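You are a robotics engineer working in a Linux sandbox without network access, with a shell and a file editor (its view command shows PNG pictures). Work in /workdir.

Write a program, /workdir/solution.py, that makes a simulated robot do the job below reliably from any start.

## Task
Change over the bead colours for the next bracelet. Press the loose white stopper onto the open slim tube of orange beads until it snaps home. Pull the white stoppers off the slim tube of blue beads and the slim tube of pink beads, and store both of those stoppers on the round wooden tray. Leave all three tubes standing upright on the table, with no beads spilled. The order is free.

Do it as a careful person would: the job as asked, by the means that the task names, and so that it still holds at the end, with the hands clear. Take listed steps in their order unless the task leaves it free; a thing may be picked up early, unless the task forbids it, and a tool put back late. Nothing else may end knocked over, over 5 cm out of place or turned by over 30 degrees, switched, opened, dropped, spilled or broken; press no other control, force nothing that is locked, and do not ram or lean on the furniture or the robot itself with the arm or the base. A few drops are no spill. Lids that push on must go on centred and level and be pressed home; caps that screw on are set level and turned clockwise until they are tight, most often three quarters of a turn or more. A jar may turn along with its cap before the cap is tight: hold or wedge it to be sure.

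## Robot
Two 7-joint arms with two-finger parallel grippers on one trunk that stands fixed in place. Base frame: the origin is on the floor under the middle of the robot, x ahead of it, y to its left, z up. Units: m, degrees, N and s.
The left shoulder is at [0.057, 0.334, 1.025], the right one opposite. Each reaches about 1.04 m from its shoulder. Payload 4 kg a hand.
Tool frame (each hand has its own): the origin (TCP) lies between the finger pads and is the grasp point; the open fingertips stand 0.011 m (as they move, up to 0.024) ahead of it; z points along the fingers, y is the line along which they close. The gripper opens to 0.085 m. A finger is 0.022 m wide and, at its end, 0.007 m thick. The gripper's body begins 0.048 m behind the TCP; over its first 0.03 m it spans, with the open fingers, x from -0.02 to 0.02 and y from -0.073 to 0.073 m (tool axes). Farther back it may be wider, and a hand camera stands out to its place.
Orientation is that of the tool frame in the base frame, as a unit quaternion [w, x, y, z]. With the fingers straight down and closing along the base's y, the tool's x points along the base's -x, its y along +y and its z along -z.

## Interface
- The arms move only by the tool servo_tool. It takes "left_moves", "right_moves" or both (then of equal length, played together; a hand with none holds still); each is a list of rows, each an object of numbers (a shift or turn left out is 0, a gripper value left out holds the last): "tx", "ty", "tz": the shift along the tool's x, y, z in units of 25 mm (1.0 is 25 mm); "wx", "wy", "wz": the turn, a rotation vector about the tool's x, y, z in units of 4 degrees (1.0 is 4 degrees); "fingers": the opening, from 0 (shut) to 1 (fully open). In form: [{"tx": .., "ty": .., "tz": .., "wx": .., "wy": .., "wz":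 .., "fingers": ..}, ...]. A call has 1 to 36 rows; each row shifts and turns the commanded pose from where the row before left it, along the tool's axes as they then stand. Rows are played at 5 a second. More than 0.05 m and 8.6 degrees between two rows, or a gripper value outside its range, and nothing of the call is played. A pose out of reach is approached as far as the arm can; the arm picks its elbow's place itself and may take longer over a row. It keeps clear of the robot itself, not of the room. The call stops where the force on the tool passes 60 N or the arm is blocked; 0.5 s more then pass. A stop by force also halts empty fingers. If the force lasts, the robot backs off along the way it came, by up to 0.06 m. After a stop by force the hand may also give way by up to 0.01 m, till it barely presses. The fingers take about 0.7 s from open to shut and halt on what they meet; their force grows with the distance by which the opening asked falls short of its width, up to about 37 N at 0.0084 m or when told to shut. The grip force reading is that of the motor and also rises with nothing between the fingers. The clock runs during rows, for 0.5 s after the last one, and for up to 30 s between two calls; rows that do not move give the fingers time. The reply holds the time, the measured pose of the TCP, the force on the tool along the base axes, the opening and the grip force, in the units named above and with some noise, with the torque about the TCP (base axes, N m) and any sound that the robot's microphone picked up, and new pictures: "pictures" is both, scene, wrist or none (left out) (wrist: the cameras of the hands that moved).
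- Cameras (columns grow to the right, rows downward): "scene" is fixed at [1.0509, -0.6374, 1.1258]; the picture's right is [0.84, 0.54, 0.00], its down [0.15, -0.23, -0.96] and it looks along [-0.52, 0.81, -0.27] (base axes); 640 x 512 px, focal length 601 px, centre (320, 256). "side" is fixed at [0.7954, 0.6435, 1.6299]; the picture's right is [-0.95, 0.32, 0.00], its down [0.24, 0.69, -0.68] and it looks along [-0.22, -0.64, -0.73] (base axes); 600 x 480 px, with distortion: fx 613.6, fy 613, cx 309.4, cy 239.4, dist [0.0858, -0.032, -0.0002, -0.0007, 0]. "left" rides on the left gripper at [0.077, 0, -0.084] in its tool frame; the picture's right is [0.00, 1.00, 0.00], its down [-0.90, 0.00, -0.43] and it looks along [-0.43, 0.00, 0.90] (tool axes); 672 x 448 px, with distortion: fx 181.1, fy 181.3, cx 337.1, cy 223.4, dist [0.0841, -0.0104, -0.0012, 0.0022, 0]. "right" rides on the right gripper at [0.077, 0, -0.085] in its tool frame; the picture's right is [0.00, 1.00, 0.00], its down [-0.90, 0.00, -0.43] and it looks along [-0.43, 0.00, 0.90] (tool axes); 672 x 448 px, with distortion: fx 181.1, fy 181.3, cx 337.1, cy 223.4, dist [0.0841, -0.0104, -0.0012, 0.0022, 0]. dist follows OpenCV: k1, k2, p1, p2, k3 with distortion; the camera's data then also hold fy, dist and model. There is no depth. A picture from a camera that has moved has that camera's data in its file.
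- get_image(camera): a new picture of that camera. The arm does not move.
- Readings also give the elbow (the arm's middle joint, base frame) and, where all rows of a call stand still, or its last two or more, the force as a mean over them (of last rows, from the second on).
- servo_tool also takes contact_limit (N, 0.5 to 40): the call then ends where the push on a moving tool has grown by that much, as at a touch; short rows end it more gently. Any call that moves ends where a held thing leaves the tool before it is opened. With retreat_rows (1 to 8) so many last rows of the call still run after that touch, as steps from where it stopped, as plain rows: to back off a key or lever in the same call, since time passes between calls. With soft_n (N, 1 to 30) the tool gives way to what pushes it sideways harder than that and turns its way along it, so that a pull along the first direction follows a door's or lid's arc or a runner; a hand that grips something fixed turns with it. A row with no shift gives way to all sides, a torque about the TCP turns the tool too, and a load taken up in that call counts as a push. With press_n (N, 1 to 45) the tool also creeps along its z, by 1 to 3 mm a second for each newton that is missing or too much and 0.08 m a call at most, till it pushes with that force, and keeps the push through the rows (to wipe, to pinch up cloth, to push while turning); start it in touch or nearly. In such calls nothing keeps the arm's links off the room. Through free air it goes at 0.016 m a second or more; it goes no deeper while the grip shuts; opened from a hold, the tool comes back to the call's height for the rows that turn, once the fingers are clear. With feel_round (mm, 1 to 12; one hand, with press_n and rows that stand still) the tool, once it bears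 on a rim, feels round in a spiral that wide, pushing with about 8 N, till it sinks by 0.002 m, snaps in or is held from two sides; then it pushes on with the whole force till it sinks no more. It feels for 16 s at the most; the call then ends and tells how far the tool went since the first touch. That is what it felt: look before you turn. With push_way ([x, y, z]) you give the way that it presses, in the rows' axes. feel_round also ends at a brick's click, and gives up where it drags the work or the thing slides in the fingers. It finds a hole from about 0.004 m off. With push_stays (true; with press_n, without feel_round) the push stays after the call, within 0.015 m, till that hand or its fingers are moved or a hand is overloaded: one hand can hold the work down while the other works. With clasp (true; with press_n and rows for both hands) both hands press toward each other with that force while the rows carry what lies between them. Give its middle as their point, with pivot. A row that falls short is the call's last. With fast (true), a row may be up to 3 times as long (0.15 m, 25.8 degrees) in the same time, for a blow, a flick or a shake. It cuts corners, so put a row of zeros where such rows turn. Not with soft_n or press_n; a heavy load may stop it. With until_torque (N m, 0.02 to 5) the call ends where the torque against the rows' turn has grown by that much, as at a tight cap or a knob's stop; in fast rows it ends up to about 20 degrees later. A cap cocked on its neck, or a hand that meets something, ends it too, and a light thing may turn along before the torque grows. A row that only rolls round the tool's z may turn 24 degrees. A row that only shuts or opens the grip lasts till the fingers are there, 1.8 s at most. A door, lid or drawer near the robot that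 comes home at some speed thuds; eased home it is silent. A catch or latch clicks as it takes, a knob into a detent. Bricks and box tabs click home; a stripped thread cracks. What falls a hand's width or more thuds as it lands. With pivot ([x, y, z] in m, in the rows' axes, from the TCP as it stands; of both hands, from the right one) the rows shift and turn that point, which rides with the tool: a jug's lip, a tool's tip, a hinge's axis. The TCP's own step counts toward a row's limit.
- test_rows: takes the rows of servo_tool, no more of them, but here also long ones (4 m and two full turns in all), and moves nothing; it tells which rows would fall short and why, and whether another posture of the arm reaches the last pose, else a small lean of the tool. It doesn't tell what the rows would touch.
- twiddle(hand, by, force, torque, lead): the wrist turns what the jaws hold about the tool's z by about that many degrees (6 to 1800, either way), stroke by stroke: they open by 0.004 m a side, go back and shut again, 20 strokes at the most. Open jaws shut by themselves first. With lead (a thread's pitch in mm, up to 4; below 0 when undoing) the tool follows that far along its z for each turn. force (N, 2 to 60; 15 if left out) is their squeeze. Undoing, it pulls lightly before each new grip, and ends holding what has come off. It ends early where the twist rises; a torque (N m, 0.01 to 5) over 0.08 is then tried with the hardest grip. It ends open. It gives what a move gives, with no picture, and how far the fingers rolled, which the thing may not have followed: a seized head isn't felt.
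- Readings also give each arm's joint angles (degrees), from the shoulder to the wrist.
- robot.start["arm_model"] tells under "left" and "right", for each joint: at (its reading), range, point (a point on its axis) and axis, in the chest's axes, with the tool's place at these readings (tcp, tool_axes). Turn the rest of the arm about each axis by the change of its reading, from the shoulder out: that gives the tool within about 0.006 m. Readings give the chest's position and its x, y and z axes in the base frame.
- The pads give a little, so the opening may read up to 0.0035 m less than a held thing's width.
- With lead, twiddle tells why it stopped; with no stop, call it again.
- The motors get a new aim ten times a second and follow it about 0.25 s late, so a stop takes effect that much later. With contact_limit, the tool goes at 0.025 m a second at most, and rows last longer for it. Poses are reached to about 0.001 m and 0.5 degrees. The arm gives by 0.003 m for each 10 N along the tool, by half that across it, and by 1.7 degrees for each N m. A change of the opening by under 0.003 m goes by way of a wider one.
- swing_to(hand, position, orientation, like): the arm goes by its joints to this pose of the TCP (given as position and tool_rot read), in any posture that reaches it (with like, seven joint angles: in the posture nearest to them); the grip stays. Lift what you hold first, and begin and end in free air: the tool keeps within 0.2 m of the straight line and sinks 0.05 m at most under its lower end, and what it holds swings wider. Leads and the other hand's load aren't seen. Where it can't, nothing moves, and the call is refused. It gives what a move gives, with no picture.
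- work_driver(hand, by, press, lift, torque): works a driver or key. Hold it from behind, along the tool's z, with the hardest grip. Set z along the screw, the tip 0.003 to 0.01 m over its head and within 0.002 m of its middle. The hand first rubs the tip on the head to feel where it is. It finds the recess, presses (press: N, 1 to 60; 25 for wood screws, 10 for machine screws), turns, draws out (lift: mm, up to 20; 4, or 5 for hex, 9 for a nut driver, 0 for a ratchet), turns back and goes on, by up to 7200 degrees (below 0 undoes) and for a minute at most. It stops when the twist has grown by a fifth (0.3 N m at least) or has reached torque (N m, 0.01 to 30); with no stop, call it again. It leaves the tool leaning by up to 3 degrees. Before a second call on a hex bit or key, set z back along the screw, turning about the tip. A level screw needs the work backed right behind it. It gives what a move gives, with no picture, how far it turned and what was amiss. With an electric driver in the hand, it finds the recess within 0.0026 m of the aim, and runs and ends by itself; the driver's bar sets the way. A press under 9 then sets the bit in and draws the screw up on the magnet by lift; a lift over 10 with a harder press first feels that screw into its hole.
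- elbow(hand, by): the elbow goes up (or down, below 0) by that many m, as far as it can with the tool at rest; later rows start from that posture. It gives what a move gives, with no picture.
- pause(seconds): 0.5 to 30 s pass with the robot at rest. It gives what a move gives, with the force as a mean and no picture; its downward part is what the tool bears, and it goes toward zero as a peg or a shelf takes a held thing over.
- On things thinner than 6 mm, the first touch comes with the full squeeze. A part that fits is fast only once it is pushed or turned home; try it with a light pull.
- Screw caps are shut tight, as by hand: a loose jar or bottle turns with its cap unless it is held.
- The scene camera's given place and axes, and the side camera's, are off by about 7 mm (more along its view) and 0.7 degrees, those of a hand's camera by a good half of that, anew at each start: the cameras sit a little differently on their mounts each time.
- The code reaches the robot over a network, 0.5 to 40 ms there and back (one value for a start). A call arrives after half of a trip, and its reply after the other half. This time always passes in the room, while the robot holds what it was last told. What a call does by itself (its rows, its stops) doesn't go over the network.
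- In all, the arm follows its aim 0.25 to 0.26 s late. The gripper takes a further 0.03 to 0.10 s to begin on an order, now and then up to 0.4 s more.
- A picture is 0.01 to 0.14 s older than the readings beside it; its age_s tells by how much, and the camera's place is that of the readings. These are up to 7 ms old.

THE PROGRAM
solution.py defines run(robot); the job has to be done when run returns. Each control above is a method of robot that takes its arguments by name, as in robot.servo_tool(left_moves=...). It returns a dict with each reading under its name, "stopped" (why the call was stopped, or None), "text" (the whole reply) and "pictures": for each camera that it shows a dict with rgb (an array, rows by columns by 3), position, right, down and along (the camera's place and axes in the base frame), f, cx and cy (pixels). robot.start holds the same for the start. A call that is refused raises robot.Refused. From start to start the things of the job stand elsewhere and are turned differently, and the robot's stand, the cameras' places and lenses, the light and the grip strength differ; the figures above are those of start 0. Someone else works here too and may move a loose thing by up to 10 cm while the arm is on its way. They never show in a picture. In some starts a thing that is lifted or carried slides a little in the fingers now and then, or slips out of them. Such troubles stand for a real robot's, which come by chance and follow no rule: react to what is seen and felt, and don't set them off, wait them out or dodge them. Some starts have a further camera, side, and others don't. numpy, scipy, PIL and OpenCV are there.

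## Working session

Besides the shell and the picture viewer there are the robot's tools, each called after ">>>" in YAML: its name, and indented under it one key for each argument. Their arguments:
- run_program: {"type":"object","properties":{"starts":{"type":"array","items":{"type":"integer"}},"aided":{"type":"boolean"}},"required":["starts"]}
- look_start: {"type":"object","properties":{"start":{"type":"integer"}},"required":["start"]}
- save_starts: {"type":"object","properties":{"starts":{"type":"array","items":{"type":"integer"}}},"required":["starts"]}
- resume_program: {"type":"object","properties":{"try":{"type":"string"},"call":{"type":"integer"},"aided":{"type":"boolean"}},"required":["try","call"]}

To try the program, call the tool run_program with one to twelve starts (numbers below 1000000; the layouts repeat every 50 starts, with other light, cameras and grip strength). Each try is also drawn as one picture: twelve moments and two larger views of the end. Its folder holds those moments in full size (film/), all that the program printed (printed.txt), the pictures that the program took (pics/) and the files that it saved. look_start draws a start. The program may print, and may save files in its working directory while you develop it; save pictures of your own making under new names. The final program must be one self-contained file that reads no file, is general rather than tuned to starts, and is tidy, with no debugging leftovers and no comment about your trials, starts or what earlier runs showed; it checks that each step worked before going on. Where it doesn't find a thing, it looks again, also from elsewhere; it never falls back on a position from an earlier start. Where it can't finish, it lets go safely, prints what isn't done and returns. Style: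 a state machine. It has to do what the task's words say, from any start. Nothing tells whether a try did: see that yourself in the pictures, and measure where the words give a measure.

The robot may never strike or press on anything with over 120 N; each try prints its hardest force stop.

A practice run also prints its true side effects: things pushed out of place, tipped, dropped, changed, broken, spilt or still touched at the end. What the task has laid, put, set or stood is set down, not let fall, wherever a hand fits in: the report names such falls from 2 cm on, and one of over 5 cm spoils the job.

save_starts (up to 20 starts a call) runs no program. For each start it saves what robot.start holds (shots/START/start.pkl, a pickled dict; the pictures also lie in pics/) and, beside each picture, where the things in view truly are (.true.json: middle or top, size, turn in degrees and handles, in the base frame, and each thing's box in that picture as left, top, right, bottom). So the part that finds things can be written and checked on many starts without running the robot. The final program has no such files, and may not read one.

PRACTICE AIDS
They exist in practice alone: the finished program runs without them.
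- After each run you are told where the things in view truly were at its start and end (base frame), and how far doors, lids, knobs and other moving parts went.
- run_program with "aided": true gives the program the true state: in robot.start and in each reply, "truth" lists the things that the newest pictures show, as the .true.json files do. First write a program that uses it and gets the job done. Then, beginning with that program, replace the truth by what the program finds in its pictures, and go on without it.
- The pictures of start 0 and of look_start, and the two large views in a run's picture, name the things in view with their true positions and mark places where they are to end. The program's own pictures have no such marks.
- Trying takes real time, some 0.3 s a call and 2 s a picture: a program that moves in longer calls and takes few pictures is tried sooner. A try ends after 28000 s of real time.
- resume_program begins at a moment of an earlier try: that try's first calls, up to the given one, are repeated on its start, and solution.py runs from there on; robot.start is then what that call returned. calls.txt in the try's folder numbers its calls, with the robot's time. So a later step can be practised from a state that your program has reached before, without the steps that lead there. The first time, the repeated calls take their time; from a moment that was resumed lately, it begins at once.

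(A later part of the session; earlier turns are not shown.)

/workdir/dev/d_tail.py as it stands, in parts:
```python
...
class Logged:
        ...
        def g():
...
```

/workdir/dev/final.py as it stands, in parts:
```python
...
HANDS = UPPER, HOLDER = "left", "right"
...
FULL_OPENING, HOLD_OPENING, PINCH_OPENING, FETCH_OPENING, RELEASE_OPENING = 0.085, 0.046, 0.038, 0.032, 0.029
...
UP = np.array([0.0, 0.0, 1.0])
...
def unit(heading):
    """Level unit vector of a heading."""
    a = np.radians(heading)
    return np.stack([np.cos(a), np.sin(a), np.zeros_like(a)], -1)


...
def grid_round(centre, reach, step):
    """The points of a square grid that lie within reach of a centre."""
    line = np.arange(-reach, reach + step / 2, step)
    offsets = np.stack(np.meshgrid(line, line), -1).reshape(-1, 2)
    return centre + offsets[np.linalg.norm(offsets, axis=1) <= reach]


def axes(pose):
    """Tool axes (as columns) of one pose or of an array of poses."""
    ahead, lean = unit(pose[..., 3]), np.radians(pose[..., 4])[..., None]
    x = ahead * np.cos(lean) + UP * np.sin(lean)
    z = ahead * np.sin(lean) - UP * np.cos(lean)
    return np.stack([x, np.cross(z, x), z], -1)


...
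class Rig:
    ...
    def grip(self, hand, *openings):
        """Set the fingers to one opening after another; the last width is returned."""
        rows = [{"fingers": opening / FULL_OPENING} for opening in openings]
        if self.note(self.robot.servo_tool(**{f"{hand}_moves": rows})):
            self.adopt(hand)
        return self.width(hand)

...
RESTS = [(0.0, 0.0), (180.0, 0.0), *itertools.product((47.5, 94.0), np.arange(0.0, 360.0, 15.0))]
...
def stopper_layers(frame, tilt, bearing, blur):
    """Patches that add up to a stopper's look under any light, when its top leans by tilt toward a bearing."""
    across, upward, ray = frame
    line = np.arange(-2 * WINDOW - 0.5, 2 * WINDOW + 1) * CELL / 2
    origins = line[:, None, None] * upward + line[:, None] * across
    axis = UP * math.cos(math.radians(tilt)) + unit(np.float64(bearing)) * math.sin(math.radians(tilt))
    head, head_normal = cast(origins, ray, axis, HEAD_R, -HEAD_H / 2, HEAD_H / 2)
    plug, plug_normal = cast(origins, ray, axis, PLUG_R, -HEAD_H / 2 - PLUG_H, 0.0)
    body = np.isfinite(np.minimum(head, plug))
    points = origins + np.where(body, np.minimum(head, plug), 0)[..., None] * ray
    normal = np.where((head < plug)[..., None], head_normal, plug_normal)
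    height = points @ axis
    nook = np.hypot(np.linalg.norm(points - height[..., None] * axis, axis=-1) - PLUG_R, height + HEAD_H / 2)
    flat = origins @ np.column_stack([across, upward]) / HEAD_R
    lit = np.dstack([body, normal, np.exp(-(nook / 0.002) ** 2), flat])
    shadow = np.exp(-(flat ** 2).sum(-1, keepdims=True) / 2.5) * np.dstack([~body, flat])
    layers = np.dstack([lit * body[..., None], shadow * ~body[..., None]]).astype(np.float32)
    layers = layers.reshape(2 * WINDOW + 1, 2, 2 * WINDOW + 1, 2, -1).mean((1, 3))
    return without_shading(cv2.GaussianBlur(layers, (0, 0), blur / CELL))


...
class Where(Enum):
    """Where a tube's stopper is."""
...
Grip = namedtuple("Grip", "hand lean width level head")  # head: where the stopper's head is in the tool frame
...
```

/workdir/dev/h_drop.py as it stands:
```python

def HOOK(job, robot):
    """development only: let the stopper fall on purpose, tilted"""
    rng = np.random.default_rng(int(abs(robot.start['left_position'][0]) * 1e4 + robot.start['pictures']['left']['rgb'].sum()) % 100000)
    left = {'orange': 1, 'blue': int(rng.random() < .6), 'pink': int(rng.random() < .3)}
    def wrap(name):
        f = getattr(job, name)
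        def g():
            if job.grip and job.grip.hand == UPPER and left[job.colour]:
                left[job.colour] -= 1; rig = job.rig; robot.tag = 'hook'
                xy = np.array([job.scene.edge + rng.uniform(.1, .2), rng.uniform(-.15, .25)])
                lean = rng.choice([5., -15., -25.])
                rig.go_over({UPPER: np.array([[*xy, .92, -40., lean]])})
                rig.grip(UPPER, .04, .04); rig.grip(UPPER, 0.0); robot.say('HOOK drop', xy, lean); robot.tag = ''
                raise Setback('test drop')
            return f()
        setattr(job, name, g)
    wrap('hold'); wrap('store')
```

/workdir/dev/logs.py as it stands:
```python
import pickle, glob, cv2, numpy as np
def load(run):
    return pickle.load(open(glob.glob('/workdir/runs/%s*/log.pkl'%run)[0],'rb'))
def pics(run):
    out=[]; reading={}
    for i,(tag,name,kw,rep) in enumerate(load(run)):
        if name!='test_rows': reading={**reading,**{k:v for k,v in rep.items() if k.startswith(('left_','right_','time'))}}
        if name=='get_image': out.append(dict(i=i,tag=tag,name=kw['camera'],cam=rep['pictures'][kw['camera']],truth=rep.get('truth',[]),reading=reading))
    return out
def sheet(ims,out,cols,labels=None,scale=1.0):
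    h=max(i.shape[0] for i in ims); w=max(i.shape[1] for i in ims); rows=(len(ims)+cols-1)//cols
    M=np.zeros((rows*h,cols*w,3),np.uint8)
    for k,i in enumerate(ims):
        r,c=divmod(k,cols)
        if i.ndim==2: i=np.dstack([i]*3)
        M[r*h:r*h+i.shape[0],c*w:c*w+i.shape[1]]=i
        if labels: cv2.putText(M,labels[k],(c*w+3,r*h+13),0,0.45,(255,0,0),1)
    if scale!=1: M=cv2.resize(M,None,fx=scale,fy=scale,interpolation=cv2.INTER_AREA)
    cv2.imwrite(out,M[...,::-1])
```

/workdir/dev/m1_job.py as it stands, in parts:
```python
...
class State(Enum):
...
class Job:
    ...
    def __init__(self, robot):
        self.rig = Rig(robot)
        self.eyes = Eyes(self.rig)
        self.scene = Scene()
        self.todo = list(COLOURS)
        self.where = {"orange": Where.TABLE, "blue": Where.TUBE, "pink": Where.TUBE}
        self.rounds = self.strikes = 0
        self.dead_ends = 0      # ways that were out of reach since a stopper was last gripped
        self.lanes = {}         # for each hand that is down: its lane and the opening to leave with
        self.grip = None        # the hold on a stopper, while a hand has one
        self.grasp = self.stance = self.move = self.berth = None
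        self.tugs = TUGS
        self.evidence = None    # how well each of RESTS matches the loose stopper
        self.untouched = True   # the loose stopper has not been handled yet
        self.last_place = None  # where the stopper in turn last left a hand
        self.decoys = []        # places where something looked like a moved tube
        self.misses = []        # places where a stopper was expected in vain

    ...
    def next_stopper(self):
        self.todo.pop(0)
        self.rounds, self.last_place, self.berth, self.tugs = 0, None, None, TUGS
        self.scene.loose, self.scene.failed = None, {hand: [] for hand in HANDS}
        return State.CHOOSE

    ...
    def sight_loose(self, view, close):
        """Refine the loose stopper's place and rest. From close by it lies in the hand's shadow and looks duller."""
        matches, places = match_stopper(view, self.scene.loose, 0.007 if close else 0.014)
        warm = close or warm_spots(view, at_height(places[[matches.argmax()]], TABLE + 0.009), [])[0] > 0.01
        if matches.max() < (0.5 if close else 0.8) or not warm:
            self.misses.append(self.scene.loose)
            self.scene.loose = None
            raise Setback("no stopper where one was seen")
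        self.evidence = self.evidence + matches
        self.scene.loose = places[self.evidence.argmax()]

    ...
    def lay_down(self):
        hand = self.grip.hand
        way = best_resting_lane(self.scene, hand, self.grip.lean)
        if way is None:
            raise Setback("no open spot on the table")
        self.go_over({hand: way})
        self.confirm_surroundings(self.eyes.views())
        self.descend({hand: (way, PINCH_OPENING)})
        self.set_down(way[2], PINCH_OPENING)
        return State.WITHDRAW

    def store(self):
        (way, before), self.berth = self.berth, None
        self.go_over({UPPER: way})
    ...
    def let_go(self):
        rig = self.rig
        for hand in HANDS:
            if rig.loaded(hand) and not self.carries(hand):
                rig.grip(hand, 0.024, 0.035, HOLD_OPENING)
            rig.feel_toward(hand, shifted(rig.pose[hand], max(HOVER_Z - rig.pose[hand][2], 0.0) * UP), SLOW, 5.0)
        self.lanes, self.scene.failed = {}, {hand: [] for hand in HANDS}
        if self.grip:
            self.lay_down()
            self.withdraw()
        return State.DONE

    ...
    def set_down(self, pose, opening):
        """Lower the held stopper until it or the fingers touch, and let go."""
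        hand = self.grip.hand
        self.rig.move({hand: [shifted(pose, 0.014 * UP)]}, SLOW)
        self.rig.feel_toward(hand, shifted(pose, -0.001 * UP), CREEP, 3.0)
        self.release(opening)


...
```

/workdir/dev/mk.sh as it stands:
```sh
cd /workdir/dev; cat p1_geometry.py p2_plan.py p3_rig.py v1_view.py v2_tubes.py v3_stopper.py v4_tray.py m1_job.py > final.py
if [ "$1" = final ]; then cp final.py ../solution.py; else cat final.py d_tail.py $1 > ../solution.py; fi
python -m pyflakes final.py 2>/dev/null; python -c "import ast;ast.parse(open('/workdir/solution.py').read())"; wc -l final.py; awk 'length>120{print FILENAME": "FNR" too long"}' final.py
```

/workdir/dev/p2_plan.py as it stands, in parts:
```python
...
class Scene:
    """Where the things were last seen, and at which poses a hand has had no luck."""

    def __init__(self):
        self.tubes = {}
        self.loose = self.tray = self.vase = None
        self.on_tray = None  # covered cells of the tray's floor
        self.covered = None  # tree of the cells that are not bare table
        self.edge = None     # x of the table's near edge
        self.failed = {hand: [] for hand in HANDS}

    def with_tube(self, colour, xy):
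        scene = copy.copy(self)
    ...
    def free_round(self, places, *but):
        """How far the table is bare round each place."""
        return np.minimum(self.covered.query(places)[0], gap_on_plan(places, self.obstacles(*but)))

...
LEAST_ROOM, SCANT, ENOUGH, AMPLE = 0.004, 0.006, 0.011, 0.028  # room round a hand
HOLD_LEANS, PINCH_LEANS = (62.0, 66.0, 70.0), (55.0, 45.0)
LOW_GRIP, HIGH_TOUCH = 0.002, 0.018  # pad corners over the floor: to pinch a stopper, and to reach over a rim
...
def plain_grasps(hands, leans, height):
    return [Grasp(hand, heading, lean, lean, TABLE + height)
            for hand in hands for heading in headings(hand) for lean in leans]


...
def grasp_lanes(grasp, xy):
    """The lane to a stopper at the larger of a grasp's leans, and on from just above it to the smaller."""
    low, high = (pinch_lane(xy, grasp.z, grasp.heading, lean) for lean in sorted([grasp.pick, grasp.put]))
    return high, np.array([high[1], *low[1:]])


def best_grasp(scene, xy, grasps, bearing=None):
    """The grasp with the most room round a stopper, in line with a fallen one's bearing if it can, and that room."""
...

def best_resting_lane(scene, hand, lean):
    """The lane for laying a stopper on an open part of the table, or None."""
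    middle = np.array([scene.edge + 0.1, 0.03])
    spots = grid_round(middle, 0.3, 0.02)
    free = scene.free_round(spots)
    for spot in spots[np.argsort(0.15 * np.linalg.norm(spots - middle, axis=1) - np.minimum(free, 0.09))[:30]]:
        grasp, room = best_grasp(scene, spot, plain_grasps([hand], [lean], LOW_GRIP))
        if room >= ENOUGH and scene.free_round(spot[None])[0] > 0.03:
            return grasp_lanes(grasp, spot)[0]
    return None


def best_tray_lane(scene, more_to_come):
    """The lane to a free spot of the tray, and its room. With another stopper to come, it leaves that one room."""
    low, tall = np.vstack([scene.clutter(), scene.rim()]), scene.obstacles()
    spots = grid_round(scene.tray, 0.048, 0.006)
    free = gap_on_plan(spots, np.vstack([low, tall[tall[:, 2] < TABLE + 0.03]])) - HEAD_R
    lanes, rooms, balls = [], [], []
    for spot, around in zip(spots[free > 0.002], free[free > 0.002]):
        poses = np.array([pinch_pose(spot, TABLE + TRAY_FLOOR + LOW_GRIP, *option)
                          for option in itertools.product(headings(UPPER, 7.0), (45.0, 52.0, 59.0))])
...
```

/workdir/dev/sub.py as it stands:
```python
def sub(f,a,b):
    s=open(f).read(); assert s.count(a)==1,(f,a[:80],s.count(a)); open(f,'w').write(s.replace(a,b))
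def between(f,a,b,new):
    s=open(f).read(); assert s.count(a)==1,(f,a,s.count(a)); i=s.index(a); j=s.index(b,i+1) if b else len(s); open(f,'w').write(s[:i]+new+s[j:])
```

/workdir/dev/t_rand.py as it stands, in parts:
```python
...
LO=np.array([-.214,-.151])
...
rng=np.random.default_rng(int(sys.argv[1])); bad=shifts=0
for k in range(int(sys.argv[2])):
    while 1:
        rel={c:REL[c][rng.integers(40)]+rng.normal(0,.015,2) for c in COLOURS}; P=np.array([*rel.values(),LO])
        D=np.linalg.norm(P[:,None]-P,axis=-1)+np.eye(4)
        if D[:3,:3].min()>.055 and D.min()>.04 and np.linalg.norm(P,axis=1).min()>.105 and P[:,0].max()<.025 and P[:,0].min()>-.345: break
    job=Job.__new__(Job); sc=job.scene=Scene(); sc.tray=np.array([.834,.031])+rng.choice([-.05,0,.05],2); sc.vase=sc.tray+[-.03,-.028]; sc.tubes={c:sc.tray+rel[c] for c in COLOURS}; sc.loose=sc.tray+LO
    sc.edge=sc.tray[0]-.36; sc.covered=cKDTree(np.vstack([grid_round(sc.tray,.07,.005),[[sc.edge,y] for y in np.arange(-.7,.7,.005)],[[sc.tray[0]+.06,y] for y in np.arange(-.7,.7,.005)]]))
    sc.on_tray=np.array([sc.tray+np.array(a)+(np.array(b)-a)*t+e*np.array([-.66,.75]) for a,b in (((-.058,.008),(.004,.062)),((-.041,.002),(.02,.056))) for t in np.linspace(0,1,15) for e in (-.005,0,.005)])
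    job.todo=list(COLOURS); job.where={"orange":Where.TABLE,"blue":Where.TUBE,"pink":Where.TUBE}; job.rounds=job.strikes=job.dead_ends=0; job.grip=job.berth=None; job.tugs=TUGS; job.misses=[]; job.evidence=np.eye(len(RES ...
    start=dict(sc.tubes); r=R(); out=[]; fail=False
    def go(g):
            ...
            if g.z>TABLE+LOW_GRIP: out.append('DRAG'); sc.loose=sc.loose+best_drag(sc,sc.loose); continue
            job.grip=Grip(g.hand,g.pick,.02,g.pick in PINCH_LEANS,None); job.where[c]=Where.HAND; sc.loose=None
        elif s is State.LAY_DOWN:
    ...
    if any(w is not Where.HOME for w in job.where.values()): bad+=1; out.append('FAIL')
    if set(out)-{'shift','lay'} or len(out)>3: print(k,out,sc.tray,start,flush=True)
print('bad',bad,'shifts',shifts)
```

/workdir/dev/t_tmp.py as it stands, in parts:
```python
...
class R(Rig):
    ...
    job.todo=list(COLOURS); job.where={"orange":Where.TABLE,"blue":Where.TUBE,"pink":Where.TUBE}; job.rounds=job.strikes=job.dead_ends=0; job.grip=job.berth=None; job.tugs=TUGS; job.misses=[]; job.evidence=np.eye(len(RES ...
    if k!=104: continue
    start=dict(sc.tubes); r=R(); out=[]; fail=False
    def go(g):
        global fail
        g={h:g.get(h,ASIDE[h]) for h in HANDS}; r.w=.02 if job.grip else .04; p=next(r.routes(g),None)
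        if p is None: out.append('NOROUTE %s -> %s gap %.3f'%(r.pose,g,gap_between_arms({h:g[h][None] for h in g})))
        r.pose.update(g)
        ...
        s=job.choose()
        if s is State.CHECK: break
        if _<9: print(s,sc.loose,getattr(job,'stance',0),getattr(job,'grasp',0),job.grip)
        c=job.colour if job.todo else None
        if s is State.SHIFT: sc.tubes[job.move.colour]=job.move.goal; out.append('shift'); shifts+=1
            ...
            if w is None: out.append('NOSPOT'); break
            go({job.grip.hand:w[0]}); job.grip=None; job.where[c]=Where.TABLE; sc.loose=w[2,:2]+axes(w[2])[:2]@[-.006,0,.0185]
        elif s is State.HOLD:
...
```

```bash
cd /workdir/dev; export OMP_NUM_THREADS=1; python - <<'E'
from sub import *
between('p2_plan.py','def best_resting_lane(','def best_tray_lane(','''def best_resting_lane(scene, hand, lean):
    """The lane for laying a stopper on a fresh, open spot where the upper hand can take it up again; or None."""
    middle = np.array([scene.edge + 0.1, 0.03])
    spots = grid_round(middle, 0.3, 0.02)
    free = np.min([scene.free_round(spots), *(np.linalg.norm(spots - xy, axis=1) for xy in scene.rested)], 0)
    order = np.argsort(0.15 * np.linalg.norm(spots - middle, axis=1) - np.minimum(free, 0.09))
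    for spot in spots[order[free[order] > 0.03]]:
        grasp, room = best_grasp(scene, spot, plain_grasps([hand], [lean], LOW_GRIP))
        rooms_later = (best_grasp(scene, spot, plain_grasps([UPPER], [later], LOW_GRIP))[1] for later in PINCH_LEANS)
        if room >= ENOUGH and min(rooms_later) >= ENOUGH:
            return grasp_lanes(grasp, spot)[0]
    return None


''')
sub('p2_plan.py','''        self.failed = {hand: [] for hand in HANDS}

    def with_tube''','''        self.forget_attempts()

    def forget_attempts(self):
        self.failed = {hand: [] for hand in HANDS}
        self.rested = []

    def with_tube''')
sub('p2_plan.py','"""Where the things were last seen, and at which poses a hand has had no luck."""','"""Where the things were last seen, at which poses a hand has failed, and where a stopper has been rested."""')
sub('m1_job.py','''        self.scene.loose, self.scene.failed = None, {hand: [] for hand in HANDS}
''','''        self.scene.loose = None
        self.scene.forget_attempts()
''')
sub('m1_job.py','''        self.lanes, self.scene.failed = {}, {hand: [] for hand in HANDS}
''','''        self.lanes = {}
        self.scene.forget_attempts()
''')
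sub('m1_job.py','''        self.set_down(way[2], PINCH_OPENING)
        return State.WITHDRAW

    def store''','''        self.set_down(way[2], PINCH_OPENING)
        self.scene.rested.append(self.last_place)
        return State.WITHDRAW

    def store''')
sub('t_rand.py',"go({job.grip.hand:w[0]}); job.grip=None;","go({job.grip.hand:w[0]}); sc.rested.append(w[2,:2]); job.grip=None;")
s=open('t_rand.py').read()
s=s.replace("    start=dict(sc.tubes)","    if k!=104: continue\n    start=dict(sc.tubes)").replace("        if s is State.CHECK: break\n","        if s is State.CHECK: break\n        if _<9: print(s,sc.loose,getattr(job,'stance',0),getattr(job,'grasp',0),job.grip)\n")
open('t_tmp.py','w').write(s)
E
bash mk.sh; time python t_tmp.py 77 105 | sed 's/np.float64//g' | cut -c1-200; (python t_rand.py 5 900 > /tmp/rand5.txt 2>&1 &)
```

```text
1683 final.py
spacing [(0.079), (0.058), (0.068)] [(0.036), (0.05), (0.057)] [(0.13), (0.124), (0.129)]
State.INSPECT [ 0.62 -0.07] Stance(hold=((10.0), 70.0), pinch=((-100.0), 45.0)) Grasp(hand='right', heading=(60.0), pick=30.0, put=30.0, z=0.762) None
State.LAY_DOWN None Stance(hold=((10.0), 70.0), pinch=((-100.0), 45.0)) Grasp(hand='right', heading=(60.0), pick=30.0, put=30.0, z=0.762) Grip(hand='right', lean=30.0, width=0.02, level=False, head=No
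State.INSPECT [ 0.654 -0.05 ] Stance(hold=((10.0), 70.0), pinch=((-100.0), 45.0)) Grasp(hand='left', heading=(-100.0), pick=45.0, put=45.0, z=0.762) None
State.HOLD None Stance(hold=((10.0), 70.0), pinch=((-100.0), 45.0)) Grasp(hand='left', heading=(-100.0), pick=45.0, put=45.0, z=0.762) Grip(hand='left', lean=45.0, width=0.02, level=True, head=None)
State.CHOOSE None Stance(hold=((10.0), 70.0), pinch=((-100.0), 45.0)) Grasp(hand='left', heading=(-100.0), pick=45.0, put=45.0, z=0.762) None
State.SCOUT None Stance(hold=((10.0), 70.0), pinch=((-100.0), 45.0)) Grasp(hand='left', heading=(-100.0), pick=45.0, put=45.0, z=0.762) None
State.HOLD None Stance(hold=((70.0), 70.0), pinch=((-60.0), 45.0)) Grasp(hand='left', heading=(-100.0), pick=45.0, put=45.0, z=0.762) None
State.STORE None Stance(hold=((70.0), 70.0), pinch=((-60.0), 45.0)) Grasp(hand='left', heading=(-100.0), pick=45.0, put=45.0, z=0.762) Grip(hand='left', lean=45.0, width=0.02, level=True, head=None)
State.CHOOSE None Stance(hold=((70.0), 70.0), pinch=((-60.0), 45.0)) Grasp(hand='left', heading=(-100.0), pick=45.0, put=45.0, z=0.762) None
bad 0 shifts 0
real	0m1.612s
user	0m1.453s
sys	0m0.157s
```

```bash
cd /workdir/dev; export OMP_NUM_THREADS=1; python - <<'E'
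s=open('t_rand.py').read()
s=s.replace("    start=dict(sc.tubes)","""    while 1:
        t=rng.uniform(); sc.loose=(sc.tray+LO)*t+(1-t)*sc.tubes['orange']+rng.normal(0,.05,2)
        if sc.loose[0]>sc.edge+.015 and sc.loose[0]<sc.tray[0]+.04 and np.linalg.norm(sc.loose-sc.tray)>.083 and min(np.linalg.norm(sc.loose-x) for x in sc.tubes.values())>.022: break
    def vec(t,b): return UP*np.cos(np.radians(t))+unit(np.float64(b))*np.sin(np.radians(t))
    def rest(v):
        t=np.degrees(np.arccos(np.clip(v[2],-1,1))); t=0. if t<24 else 47.5 if t<72 else 94. if t<135 else 180.; b=np.degrees(np.arctan2(v[1],v[0]))
        job.evidence=np.array([3*vec(*x)@vec(t,b)-3*(x[0]!=t) for x in RESTS])*10; return vec(t,b)
    V=rest(vec(rng.choice([0,47.5,94,180]),rng.uniform(0,360))); loose0=sc.loose.copy(); V0=V; job.todo=['orange']; job.where['blue']=job.where['pink']=Where.HOME
    start=dict(sc.tubes)""")
s=s.replace("            job.grip=Grip(g.hand,g.pick,.02,g.pick in PINCH_LEANS,None);","""            held=axes(np.array([0,0,0,g.heading,g.pick])).T@V
            if g.pick!=g.put: V=rest(axes(np.array([0,0,0,g.heading,g.put]))@held); out.append('turn'); continue
            job.grip=Grip(g.hand,g.pick,.02,g.pick in PINCH_LEANS and V[2]>.99,None);""")
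s=s.replace("sc.rested.append(w[2,:2]);","sc.rested.append(w[2,:2]); V=rest(axes(w[2])@held);")
s=s.replace("if set(out)-{'shift','lay'} or len(out)>3: print(k,out,sc.tray,start,flush=True)","if set(out)-{'shift','lay','turn','DRAG'} or len(out)>5: print(k,out,sc.tray,start,loose0,V0,flush=True)")
open('t_rand2.py','w').write(s)
E
timeout 570 python t_rand2.py 3 300 2>&1 | sed 's/np.float64//g;s/array//g' | cut -c1-300; cat /tmp/rand5.txt | cut -c1-300
```

```text
spacing [(0.079), (0.058), (0.068)] [(0.036), (0.05), (0.057)] [(0.13), (0.124), (0.129)]
11 ['FIND', 'FAIL'] [ 0.834 -0.019] {'orange': ([ 0.763, -0.133]), 'blue': ([0.52, 0.08]), 'pink': ([0.699, 0.052])} [ 0.807 -0.098] [0. 0. 1.]
126 ['turn', "NOROUTE {'left': ([  0.46,   0.45,   0.99, -30.  ,  42.  ]), 'right': ([ 0.457, -0.251,  0.94 , 72.23 , 55.   ])} -> {'left': ([ 0.449, -0.244,  0.94 , 20.   , 55.   ]), 'right': ([ 0.46, -0.45,  0.99, 30.  , 42.  ])} gap 0.019"] [ 0.784 -0.019] {'orange': ([ 0.44 , -0.183]), 'blue': (
136 ['shift', 'lay', 'turn', 'turn', "NOROUTE {'left': ([  0.565,   0.038,   0.94 , -40.   ,  55.   ]), 'right': ([ 0.46, -0.45,  0.99, 30.  , 42.  ])} -> {'left': ([   0.669,   -0.163,    0.94 , -100.   ,   55.   ]), 'right': ([ 0.568, -0.174,  0.94 ,  0.   , 70.   ])} gap 0.031"] [ 0.834 -0.019] {
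182 ['shift', 'lay', 'lay', 'lay', 'turn', 'turn'] [ 0.884 -0.019] {'orange': ([ 0.776, -0.292]), 'blue': ([ 0.893, -0.189]), 'pink': ([ 0.637, -0.041])} [ 0.799 -0.303] [-0.413  0.908 -0.07 ]
203 ['lay', 'lay', 'lay', 'lay', 'turn', 'turn'] [0.884 0.081] {'orange': ([ 0.631, -0.008]), 'blue': ([0.618, 0.067]), 'pink': ([0.723, 0.308])} [ 0.704 -0.044] [ 0. -0. -1.]
bad 1 shifts 41
```

```bash
for i in $(seq 57); do pgrep -f t_rand.py >/dev/null || break; sleep 10; done; sed 's/np.float64//g;s/array//g' /tmp/rand5.txt | cut -c1-330
```

```text
spacing [(0.079), (0.058), (0.068)] [(0.036), (0.05), (0.057)] [(0.13), (0.124), (0.129)]
387 ['TRAYSHIFT'] [0.884 0.081] {'orange': ([ 0.661, -0.152]), 'blue': ([0.75 , 0.049]), 'pink': ([0.823, 0.197])}
```

```bash
for i in $(seq 57); do grep -q "^bad" /tmp/rand5.txt && break; sleep 10; done; sed 's/np.float64//g;s/array//g' /tmp/rand5.txt | cut -c1-330
```

```text
spacing [(0.079), (0.058), (0.068)] [(0.036), (0.05), (0.057)] [(0.13), (0.124), (0.129)]
387 ['TRAYSHIFT'] [0.884 0.081] {'orange': ([ 0.661, -0.152]), 'blue': ([0.75 , 0.049]), 'pink': ([0.823, 0.197])}
895 ['TRAYSHIFT', 'shift'] [ 0.784 -0.019] {'orange': ([ 0.788, -0.3  ]), 'blue': ([0.667, 0.057]), 'pink': ([0.762, 0.092])}
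bad 0 shifts 219
```

```bash
cd /workdir/dev; bash mk.sh h_drop.py
```

```text
1683 final.py
```

>>> run_program:
  starts: [105,116,156,230]

```text
start 105: the program ran to its end; ended at 506 s after 416 calls; force stops 0; side effects: bead tube/cap on the floor; bead tube/cap was dropped, not set down; bead tube/cap was dropped, not set down; picture: runs/029_start105/film.png
truly, at the start (base frame, m): seed bead tube middle [0.689, -0.398, 0.8], turned -124.0 degrees; seed bead tube middle [0.694, 0.141, 0.8], turned -157.0 degrees; round wooden tray middle [0.834, -0.019, 0.766], turned -150.0 degrees; seed bead tube middle [0.544, -0.003, 0.8], turned -75.0 degrees; bead tube stopper middle [0.544, -0.003, 0.842], turned -75.0 degrees; bead tube stopper middle [0.694, 0.141, 0.842], turned -157.0 degrees; resin pendant middle [0.803, 0.256, 0.763], turned -60.0 degrees; long beading needle middle [0.805, -0.038, 0.827], turned -153.0 degrees; glue tube cap middle [0.778, -0.009, 0.77], turned -48.0 degrees; small glue tube middle [0.807, 0.016, 0.771], turned -48.0 degrees; glue tube cap middle [0.795, -0.015, 0.77], turned -48.0 degrees; resin pendant middle [0.815, 0.302, 0.763], turned -85.0 degrees; small flowered vase middle [0.799, -0.047, 0.789], turned -150.0 degrees; small glue tube middle [0.823, 0.01, 0.769], turned -48.0 degrees; round nose pliers handle middle [0.858, 0.171, 0.764], turned to -0.0 degrees (shut 0.0, open 13.0); bead tube stopper middle [0.62, -0.17, 0.767], turned -90.0 degrees
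truly, at the end (base frame, m): seed bead tube middle [0.688, -0.398, 0.8], turned -125.0 degrees; seed bead tube middle [0.695, 0.141, 0.8], turned -157.0 degrees; round wooden tray middle [0.834, -0.019, 0.766], turned -150.0 degrees; seed bead tube middle [0.544, -0.002, 0.8], turned -76.0 degrees; bead tube stopper middle [0.688, -0.398, 0.842], turned -26.0 degrees; polished cabochon stone middle [0.775, -0.52, 0.765], turned -90.0 degrees; brass ring middle [0.79, 0.495, 0.762], turned -90.0 degrees; round medallion blank middle [0.77, -0.605, 0.762], turned -90.0 degrees; resin pendant middle [0.803, 0.349, 0.763], turned -110.0 degrees; polished cabochon stone middle [0.8, -0.56, 0.765], turned -90.0 degrees; measuring jug middle [0.825, 0.605, 0.832], turned 95.0 degrees; silver bangle middle [0.825, 0.435, 0.763], turned -90.0 degrees; resin pendant middle [0.815, 0.302, 0.763], turned -85.0 degrees
truly, parts that move: round nose pliers handle turns from 0 (shut) to 13 (open) degrees: -0 at the start, -0 to -0 on the way, -0 at the end; tool drawer slides from 0 (shut) to 320 (open) mm: 0 at the start, 0 to 0 on the way, 0 at the end; kitchen scale tare button slides from 0 (shut) to 2 (open) mm: -0 at the start, -0 to -0 on the way, -0 at the end; spinner switch turns from -20 (shut) to 20 (open) degrees: -20 at the start, -20 to -20 on the way, -20 at the end; spinner turntable turns from 0 (shut) to 360 (open) degrees: 0 at the start, 0 to 0 on the way, 0 at the end
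WITHDRAW: stopped in row 6 (left hand): the held thing left the tool; the commanded pose is now the measured one
HOLD: test drop
STORE: test drop
STORE: test drop
INSPECT: no stopper where one was seen
INSPECT: no stopper where one was seen
INSPECT: no stopper where one was seen
INSPECT: no stopper where one was seen
Giving up on the pink tube's stopper: it is nowhere to be seen
Not done: the pink tube's stopper is on the tray
505.9 wake survey find inspect pick recover survey find inspect pick recover survey find inspect pick hold press scout hold pull recover survey find scout inspect pick store scout hold pull recover survey find scout find recover survey find scout recover survey find scout recover survey find scout recover survey find scout find check

start 116: the program ran to its end; ended at 536 s after 410 calls; force stops 0; side effects: bead tube/cap on the floor; bead tube/cap on the floor; bead tube/cap on the floor; bead tube/cap was dropped, not set down; bead tube/cap was dropped, not set down; bead tube/cap was dropped, not set down; picture: runs/029_start116/film.png
truly, at the start (base frame, m): seed bead tube middle [0.8, -0.049, 0.8], turned 64.0 degrees; seed bead tube middle [0.582, 0.237, 0.8], turned 27.0 degrees; round wooden tray middle [0.884, 0.081, 0.766], turned -150.0 degrees; seed bead tube middle [0.643, 0.415, 0.8], turned -2.0 degrees; bead tube stopper middle [0.582, 0.237, 0.842], turned 27.0 degrees; bead tube stopper middle [0.643, 0.415, 0.842], turned -2.0 degrees; bead tube stopper middle [0.67, -0.07, 0.767], turned -90.0 degrees
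truly, at the end (base frame, m): seed bead tube middle [0.8, -0.049, 0.8], turned 64.0 degrees; seed bead tube middle [0.582, 0.238, 0.8], turned 28.0 degrees; round wooden tray middle [0.884, 0.081, 0.766], turned -150.0 degrees; seed bead tube middle [0.643, 0.416, 0.8], turned -2.0 degrees; round medallion blank middle [0.82, -0.505, 0.762], turned -90.0 degrees; polished cabochon stone middle [0.825, -0.42, 0.765], turned -90.0 degrees
truly, parts that move: tool drawer slides from 0 (shut) to 320 (open) mm: 0 at the start, 0 to 0 on the way, 0 at the end; round nose pliers handle turns from 0 (shut) to 13 (open) degrees: -0 at the start, -0 to -0 on the way, -0 at the end; packing drawer slides from 0 (shut) to 320 (open) mm: 0 at the start, 0 to 0 on the way, 0 at the end; kitchen scale tare button slides from 0 (shut) to 2 (open) mm: -0 at the start, -0 to -0 on the way, -0 at the end; desk lamp switch slides from 0 (shut) to 2 (open) mm: -0 at the start, -0 to -0 on the way, -0 at the end; spinner switch turns from -20 (shut) to 20 (open) degrees: -20 at the start, -20 to -20 on the way, -20 at the end; spinner turntable turns from 0 (shut) to 360 (open) degrees: 0 at the start, 0 to 0 on the way, 0 at the end
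HOLD: test drop
INSPECT: no stopper where one was seen
INSPECT: no stopper where one was seen
INSPECT: no stopper where one was seen
INSPECT: no stopper where one was seen
INSPECT: no stopper where one was seen
INSPECT: no stopper where one was seen
Giving up on the orange tube's stopper: it is nowhere to be seen
STORE: test drop
Giving up on the blue tube's stopper: it is nowhere to be seen
STORE: test drop
Giving up on the pink tube's stopper: it is nowhere to be seen
Not done: the orange tube's stopper is pressed home; the blue tube's stopper is on the tray; the pink tube's stopper is on the tray
535.6 wake survey find inspect pick recover survey find recover survey find recover survey find recover survey find find recover survey find find find recover survey find recover survey find scout hold pull recover survey find scout hold pull recover survey find check

start 156: the program ran to its end; ended at 728 s after 590 calls; force stops 0; side effects: bead tube/cap on the floor; bead tube/cap on the floor; bead tube/cap on the floor; bead tube/cap was dropped, not set down; bead tube/cap was dropped, not set down; bead tube/cap was dropped, not set down; picture: runs/029_start156/film.png
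truly, at the start (base frame, m): seed bead tube middle [0.581, -0.053, 0.8], turned -57.0 degrees; seed bead tube middle [0.626, 0.231, 0.8], turned 77.0 degrees; round wooden tray middle [0.834, 0.081, 0.766], turned -150.0 degrees; seed bead tube middle [0.555, 0.19, 0.8], turned -64.0 degrees; bead tube stopper middle [0.555, 0.19, 0.842], turned -64.0 degrees; bead tube stopper middle [0.626, 0.231, 0.842], turned 77.0 degrees; bead tube stopper middle [0.62, -0.07, 0.767], turned -90.0 degrees
truly, at the end (base frame, m): seed bead tube middle [0.581, -0.053, 0.8], turned -57.0 degrees; seed bead tube middle [0.625, 0.231, 0.8], turned 78.0 degrees; round wooden tray middle [0.834, 0.081, 0.766], turned -150.0 degrees; seed bead tube middle [0.556, 0.191, 0.8], turned -64.0 degrees; round medallion blank middle [0.77, -0.505, 0.762], turned -90.0 degrees; polished cabochon stone middle [0.775, -0.42, 0.765], turned -90.0 degrees; polished cabochon stone middle [0.8, -0.46, 0.765], turned -90.0 degrees; resin pendant middle [0.803, 0.449, 0.763], turned -110.0 degrees; resin pendant middle [0.803, 0.356, 0.763], turned -60.0 degrees; resin pendant middle [0.815, 0.402, 0.763], turned -85.0 degrees; brass ring middle [0.79, 0.595, 0.762], turned -90.0 degrees; round medallion blank middle [0.815, -0.54, 0.762], turned -90.0 degrees; silver bangle middle [0.825, 0.535, 0.763], turned -90.0 degrees
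truly, parts that move: tool drawer slides from 0 (shut) to 320 (open) mm: 0 at the start, 0 to 0 on the way, 0 at the end; round nose pliers handle turns from 0 (shut) to 13 (open) degrees: -0 at the start, -0 to -0 on the way, -0 at the end; spinner switch turns from -20 (shut) to 20 (open) degrees: -20 at the start, -20 to -20 on the way, -20 at the end; spinner turntable turns from 0 (shut) to 360 (open) degrees: 0 at the start, 0 to 0 on the way, 0 at the end; kitchen scale tare button slides from 0 (shut) to 2 (open) mm: -0 at the start, -0 to -0 on the way, -0 at the end; curing lamp drawer slides from 0 (shut) to 85 (open) mm: 0 at the start, 0 to 0 on the way, 0 at the end; curing lamp start button slides from 0 (shut) to 2 (open) mm: -0 at the start, -0 to -0 on the way, -0 at the end
HOLD: test drop
INSPECT: no stopper where one was seen
INSPECT: no stopper where one was seen
INSPECT: no stopper where one was seen
INSPECT: no stopper where one was seen
INSPECT: no stopper where one was seen
INSPECT: no stopper where one was seen
INSPECT: no stopper where one was seen
INSPECT: no stopper where one was seen
Giving up on the orange tube's stopper: it is nowhere to be seen
STORE: test drop
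INSPECT: no stopper where one was seen
INSPECT: no stopper where one was seen
INSPECT: no stopper where one was seen
Giving up on the blue tube's stopper: it is nowhere to be seen
STORE: test drop
Giving up on the pink tube's stopper: it is nowhere to be seen
Not done: the orange tube's stopper is pressed home; the blue tube's stopper is on the tray; the pink tube's stopper is on the tray
728.0 wake survey find inspect pick lay_down find inspect pick recover survey find recover survey find find recover survey find recover survey find recover survey find recover survey find recover survey find recover survey find recover survey find scout hold pull recover survey find scout recover survey find scout recover survey find scout recover survey find scout hold pull recover survey find scout find check

start 230: the program ran to its end; ended at 318 s after 234 calls; force stops 0; side effects: bead tube/cap was dropped, not set down; bead tube/cap was dropped, not set down; picture: runs/029_start230/film.png
truly, at the start (base frame, m): seed bead tube middle [0.536, 0.004, 0.8], turned -179.0 degrees; seed bead tube middle [0.744, -0.043, 0.8], turned -169.0 degrees; round wooden tray middle [0.784, 0.081, 0.766], turned -150.0 degrees; seed bead tube middle [0.582, 0.17, 0.8], turned 61.0 degrees; bead tube stopper middle [0.582, 0.17, 0.842], turned 61.0 degrees; long beading needle middle [0.751, 0.064, 0.826], turned -153.0 degrees; long beading needle middle [0.752, 0.064, 0.826], turned -153.0 degrees; long beading needle middle [0.755, 0.062, 0.827], turned -153.0 degrees; glue tube cap middle [0.728, 0.091, 0.77], turned -48.0 degrees; small glue tube middle [0.757, 0.116, 0.771], turned -48.0 degrees; glue tube cap middle [0.745, 0.085, 0.77], turned -48.0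 degrees; small flowered vase middle [0.749, 0.053, 0.789], turned -150.0 degrees; bead tube stopper middle [0.57, -0.07, 0.767], turned -90.0 degrees; small glue tube middle [0.773, 0.11, 0.769], turned -48.0 degrees; bead tube stopper middle [0.744, -0.043, 0.842], turned -169.0 degrees; resin pendant middle [0.753, 0.356, 0.763], turned -60.0 degrees
truly, at the end (base frame, m): seed bead tube middle [0.535, 0.004, 0.8], turned -178.0 degrees; seed bead tube middle [0.744, -0.043, 0.8], turned -168.0 degrees; round wooden tray middle [0.784, 0.081, 0.766], turned -150.0 degrees; seed bead tube middle [0.583, 0.171, 0.8], turned 61.0 degrees; polished cabochon stone middle [0.725, -0.42, 0.765], turned -90.0 degrees; round medallion blank middle [0.72, -0.505, 0.762], turned -90.0 degrees; polished cabochon stone middle [0.75, -0.46, 0.765], turned -90.0 degrees; resin pendant middle [0.753, 0.449, 0.763], turned -110.0 degrees; resin pendant middle [0.753, 0.356, 0.763], turned -60.0 degrees; resin pendant middle [0.765, 0.402, 0.763], turned -85.0 degrees; round medallion blank middle [0.765, -0.54, 0.762], turned -90.0 degrees; kitchen scale tare button middle [0.729, -0.725, 0.779], slid to -0.0 (shut 0.0, open 0.002)
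truly, parts that move: tool drawer slides from 0 (shut) to 320 (open) mm: 0 at the start, 0 to 0 on the way, 0 at the end; round nose pliers handle turns from 0 (shut) to 13 (open) degrees: -0 at the start, -0 to -0 on the way, -0 at the end; kitchen scale tare button slides from 0 (shut) to 2 (open) mm: -0 at the start, -0 to -0 on the way, -0 at the end
HOLD: test drop
STORE: test drop
The job is done.
318.2 wake survey find inspect pick recover survey find inspect pick lay_down find inspect turn find inspect turn find inspect pick hold press scout hold pull recover survey find scout inspect pick store scout hold pull store check
```

```bash
cd /workdir; for s in 105 116 156 230; do echo "=== $s"; grep -E "HOOK|thud|left the tool|lay_down" runs/029_start$s/notes.txt | cut -c1-130; done; echo; for d in runs/017_*; do echo "== $d"; grep -E "HOOK" $d/notes.txt | cut -c1-90; grep -E "Giving|Not done|job is done" $d/printed.txt | cut -c1-100; done
```

```text
=== 105
22    34.0 ['stopped in row 6 (left hand): the held thing left the tool; the commanded pose i']
22   !! withdraw stopped in row 6 (left hand): the held thing left the tool; the commanded pose is now the measured one
45    60.8 ['heard: thud', 'stopped in row 7 (left hand): the held thing left the tool; the commanded pose i']
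48 HOOK drop [0.6742 0.1611] -25.0
114    156.5 ['heard: thud']
115 HOOK drop [0.5969 0.1165] -15.0
176    230.2 ['heard: thud, thud']
177 HOOK drop [0.6512 0.0798] -15.0
=== 116
25    40.2 ['heard: thud']
26 HOOK drop [ 0.6706 -0.1133] -15.0
326    428.6 ['heard: thud, thud']
327 HOOK drop [ 0.6554 -0.0731] -15.0
377    498.8 ['heard: thud, thud']
378 HOOK drop [0.6703 0.1324] -25.0
=== 156
30 42.6 lay_down -> WITHDRAW  (cpu 0.2)
50    74.5 ['heard: thud, thud']
51 HOOK drop [ 0.5816 -0.0297] -15.0
374    459.1 ['heard: thud, thud']
375 HOOK drop [0.6743 0.0648] -25.0
530    654.1 ['heard: thud, thud']
531 HOOK drop [0.5912 0.0699] -25.0
=== 230
27    40.7 ['heard: thud']
28 HOOK drop [0.5724 0.0171] -15.0
56 76.8 lay_down -> WITHDRAW  (cpu 0.3)
153    214.5 ['heard: thud']
154 HOOK drop [ 0.5627 -0.0804] -25.0

== runs/017_start50
59 HOOK drop table 0.92
The job is done.
== runs/017_start52
69 HOOK drop tray 0.92
The job is done.
== runs/017_start54
27 HOOK drop table 0.92
The job is done.
== runs/017_start58
64 HOOK drop table 0.92
129 HOOK drop table 0.92
The job is done.
== runs/017_start60
27 HOOK drop table 0.92
117 HOOK drop table 0.92
The job is done.
== runs/017_start62
62 HOOK drop table 0.823
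The job is done.
== runs/017_start63
97 HOOK drop tray 0.92
The job is done.
== runs/017_start66
284 HOOK drop table 0.92
The job is done.
== runs/017_start7
30 HOOK drop table 0.92
The job is done.
```

```bash
cd /workdir/dev; export OMP_NUM_THREADS=1; python - <<'E'
from logs import *
for s in (116,156,105,230):
    L=load('029_start%d'%s)
    for i,(tag,name,kw,rep) in enumerate(L):
        if tag=='hook' and name=='servo_tool' and (i+1==len(L) or L[i+1][0]!='hook'):
            print(s,'drop at',L[i-2][3]['left_position'],[ (j,L[j][3].get('time_s'),L[j][3].get('left_width'),[l[7:] for l in L[j][3]['text'].split('\n') if l.startswith('heard')]) for j in range(i-2,i+4) if L[j][1]=='servo_tool'])
E
```

```text
116 drop at [0.4602, 0.4506, 0.9898] [(23, 38.9, 0.0204, []), (24, 40.2, 0.0402, ['thud']), (25, 41.4, 0.0, []), (26, 42.7, 0.0382, []), (28, 44.5, 0.0382, [])]
116 drop at [0.459, 0.4492, 0.9913] [(324, 427.3, 0.0204, []), (325, 428.6, 0.0401, ['thud, thud']), (326, 429.8, 0.0, []), (327, 431.7, 0.0378, []), (329, 433.5, 0.0378, [])]
116 drop at [0.4599, 0.4483, 0.9916] [(375, 497.6, 0.0199, []), (376, 498.8, 0.0401, ['thud, thud']), (377, 499.9, 0.0001, []), (378, 501.9, 0.0381, []), (380, 504.4, 0.0381, [])]
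156 drop at [0.4597, 0.4494, 0.9901] [(48, 73.2, 0.02, []), (49, 74.5, 0.0393, ['thud, thud']), (50, 75.6, 0.0001, []), (51, 77.5, 0.0379, []), (53, 79.3, 0.0379, [])]
156 drop at [0.4597, 0.451, 0.9925] [(372, 457.8, 0.0203, []), (373, 459.1, 0.0398, ['thud, thud']), (374, 460.2, 0.0001, []), (375, 462.1, 0.0384, []), (377, 464.0, 0.0384, [])]
156 drop at [0.4601, 0.452, 0.9902] [(528, 653.0, 0.0201, []), (529, 654.1, 0.0402, ['thud, thud']), (530, 655.2, 0.0, []), (531, 656.5, 0.0384, []), (533, 658.2, 0.0384, [])]
105 drop at [0.4629, 0.4465, 0.9867] [(45, 66.2, 0.0, []), (46, 67.5, 0.0401, []), (47, 68.6, 0.0, []), (48, 70.5, 0.0379, []), (50, 72.3, 0.0379, [])]
105 drop at [0.5977, 0.1157, 0.9198] [(112, 155.4, 0.02, []), (113, 156.5, 0.0403, ['thud']), (114, 157.6, 0.0, []), (115, 159.5, 0.038, []), (117, 162.4, 0.038, [])]
105 drop at [0.4609, 0.4508, 0.9896] [(174, 228.9, 0.0201, []), (175, 230.2, 0.0404, ['thud, thud']), (176, 231.3, 0.0, []), (177, 232.7, 0.0376, []), (179, 234.4, 0.0376, [])]
230 drop at [0.5719, 0.0165, 0.9202] [(25, 39.5, 0.0198, []), (26, 40.7, 0.0396, ['thud']), (27, 41.8, 0.0001, []), (28, 43.7, 0.0379, []), (30, 46.8, 0.0379, [])]
230 drop at [0.4609, 0.4495, 0.9889] [(151, 213.3, 0.0199, []), (152, 214.5, 0.0404, ['thud']), (153, 215.6, 0.0, []), (154, 217.6, 0.0377, []), (156, 219.5, 0.0377, [])]
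```

```bash
cd /workdir; cat dev/mk.sh; bash dev/mk.sh final; cmp solution.py dev/final.py && echo same; wc -l solution.py; grep -n "pickle\|open(\|hook\|truth" solution.py | head
```

```text
cd /workdir/dev; cat p1_geometry.py p2_plan.py p3_rig.py v1_view.py v2_tubes.py v3_stopper.py v4_tray.py m1_job.py > final.py
if [ "$1" = final ]; then cp final.py ../solution.py; else cat final.py d_tail.py $1 > ../solution.py; fi
python -m pyflakes final.py 2>/dev/null; python -c "import ast;ast.parse(open('/workdir/solution.py').read())"; wc -l final.py; awk 'length>120{print FILENAME": "FNR" too long"}' final.py
1683 final.py
same
1683 solution.py
```

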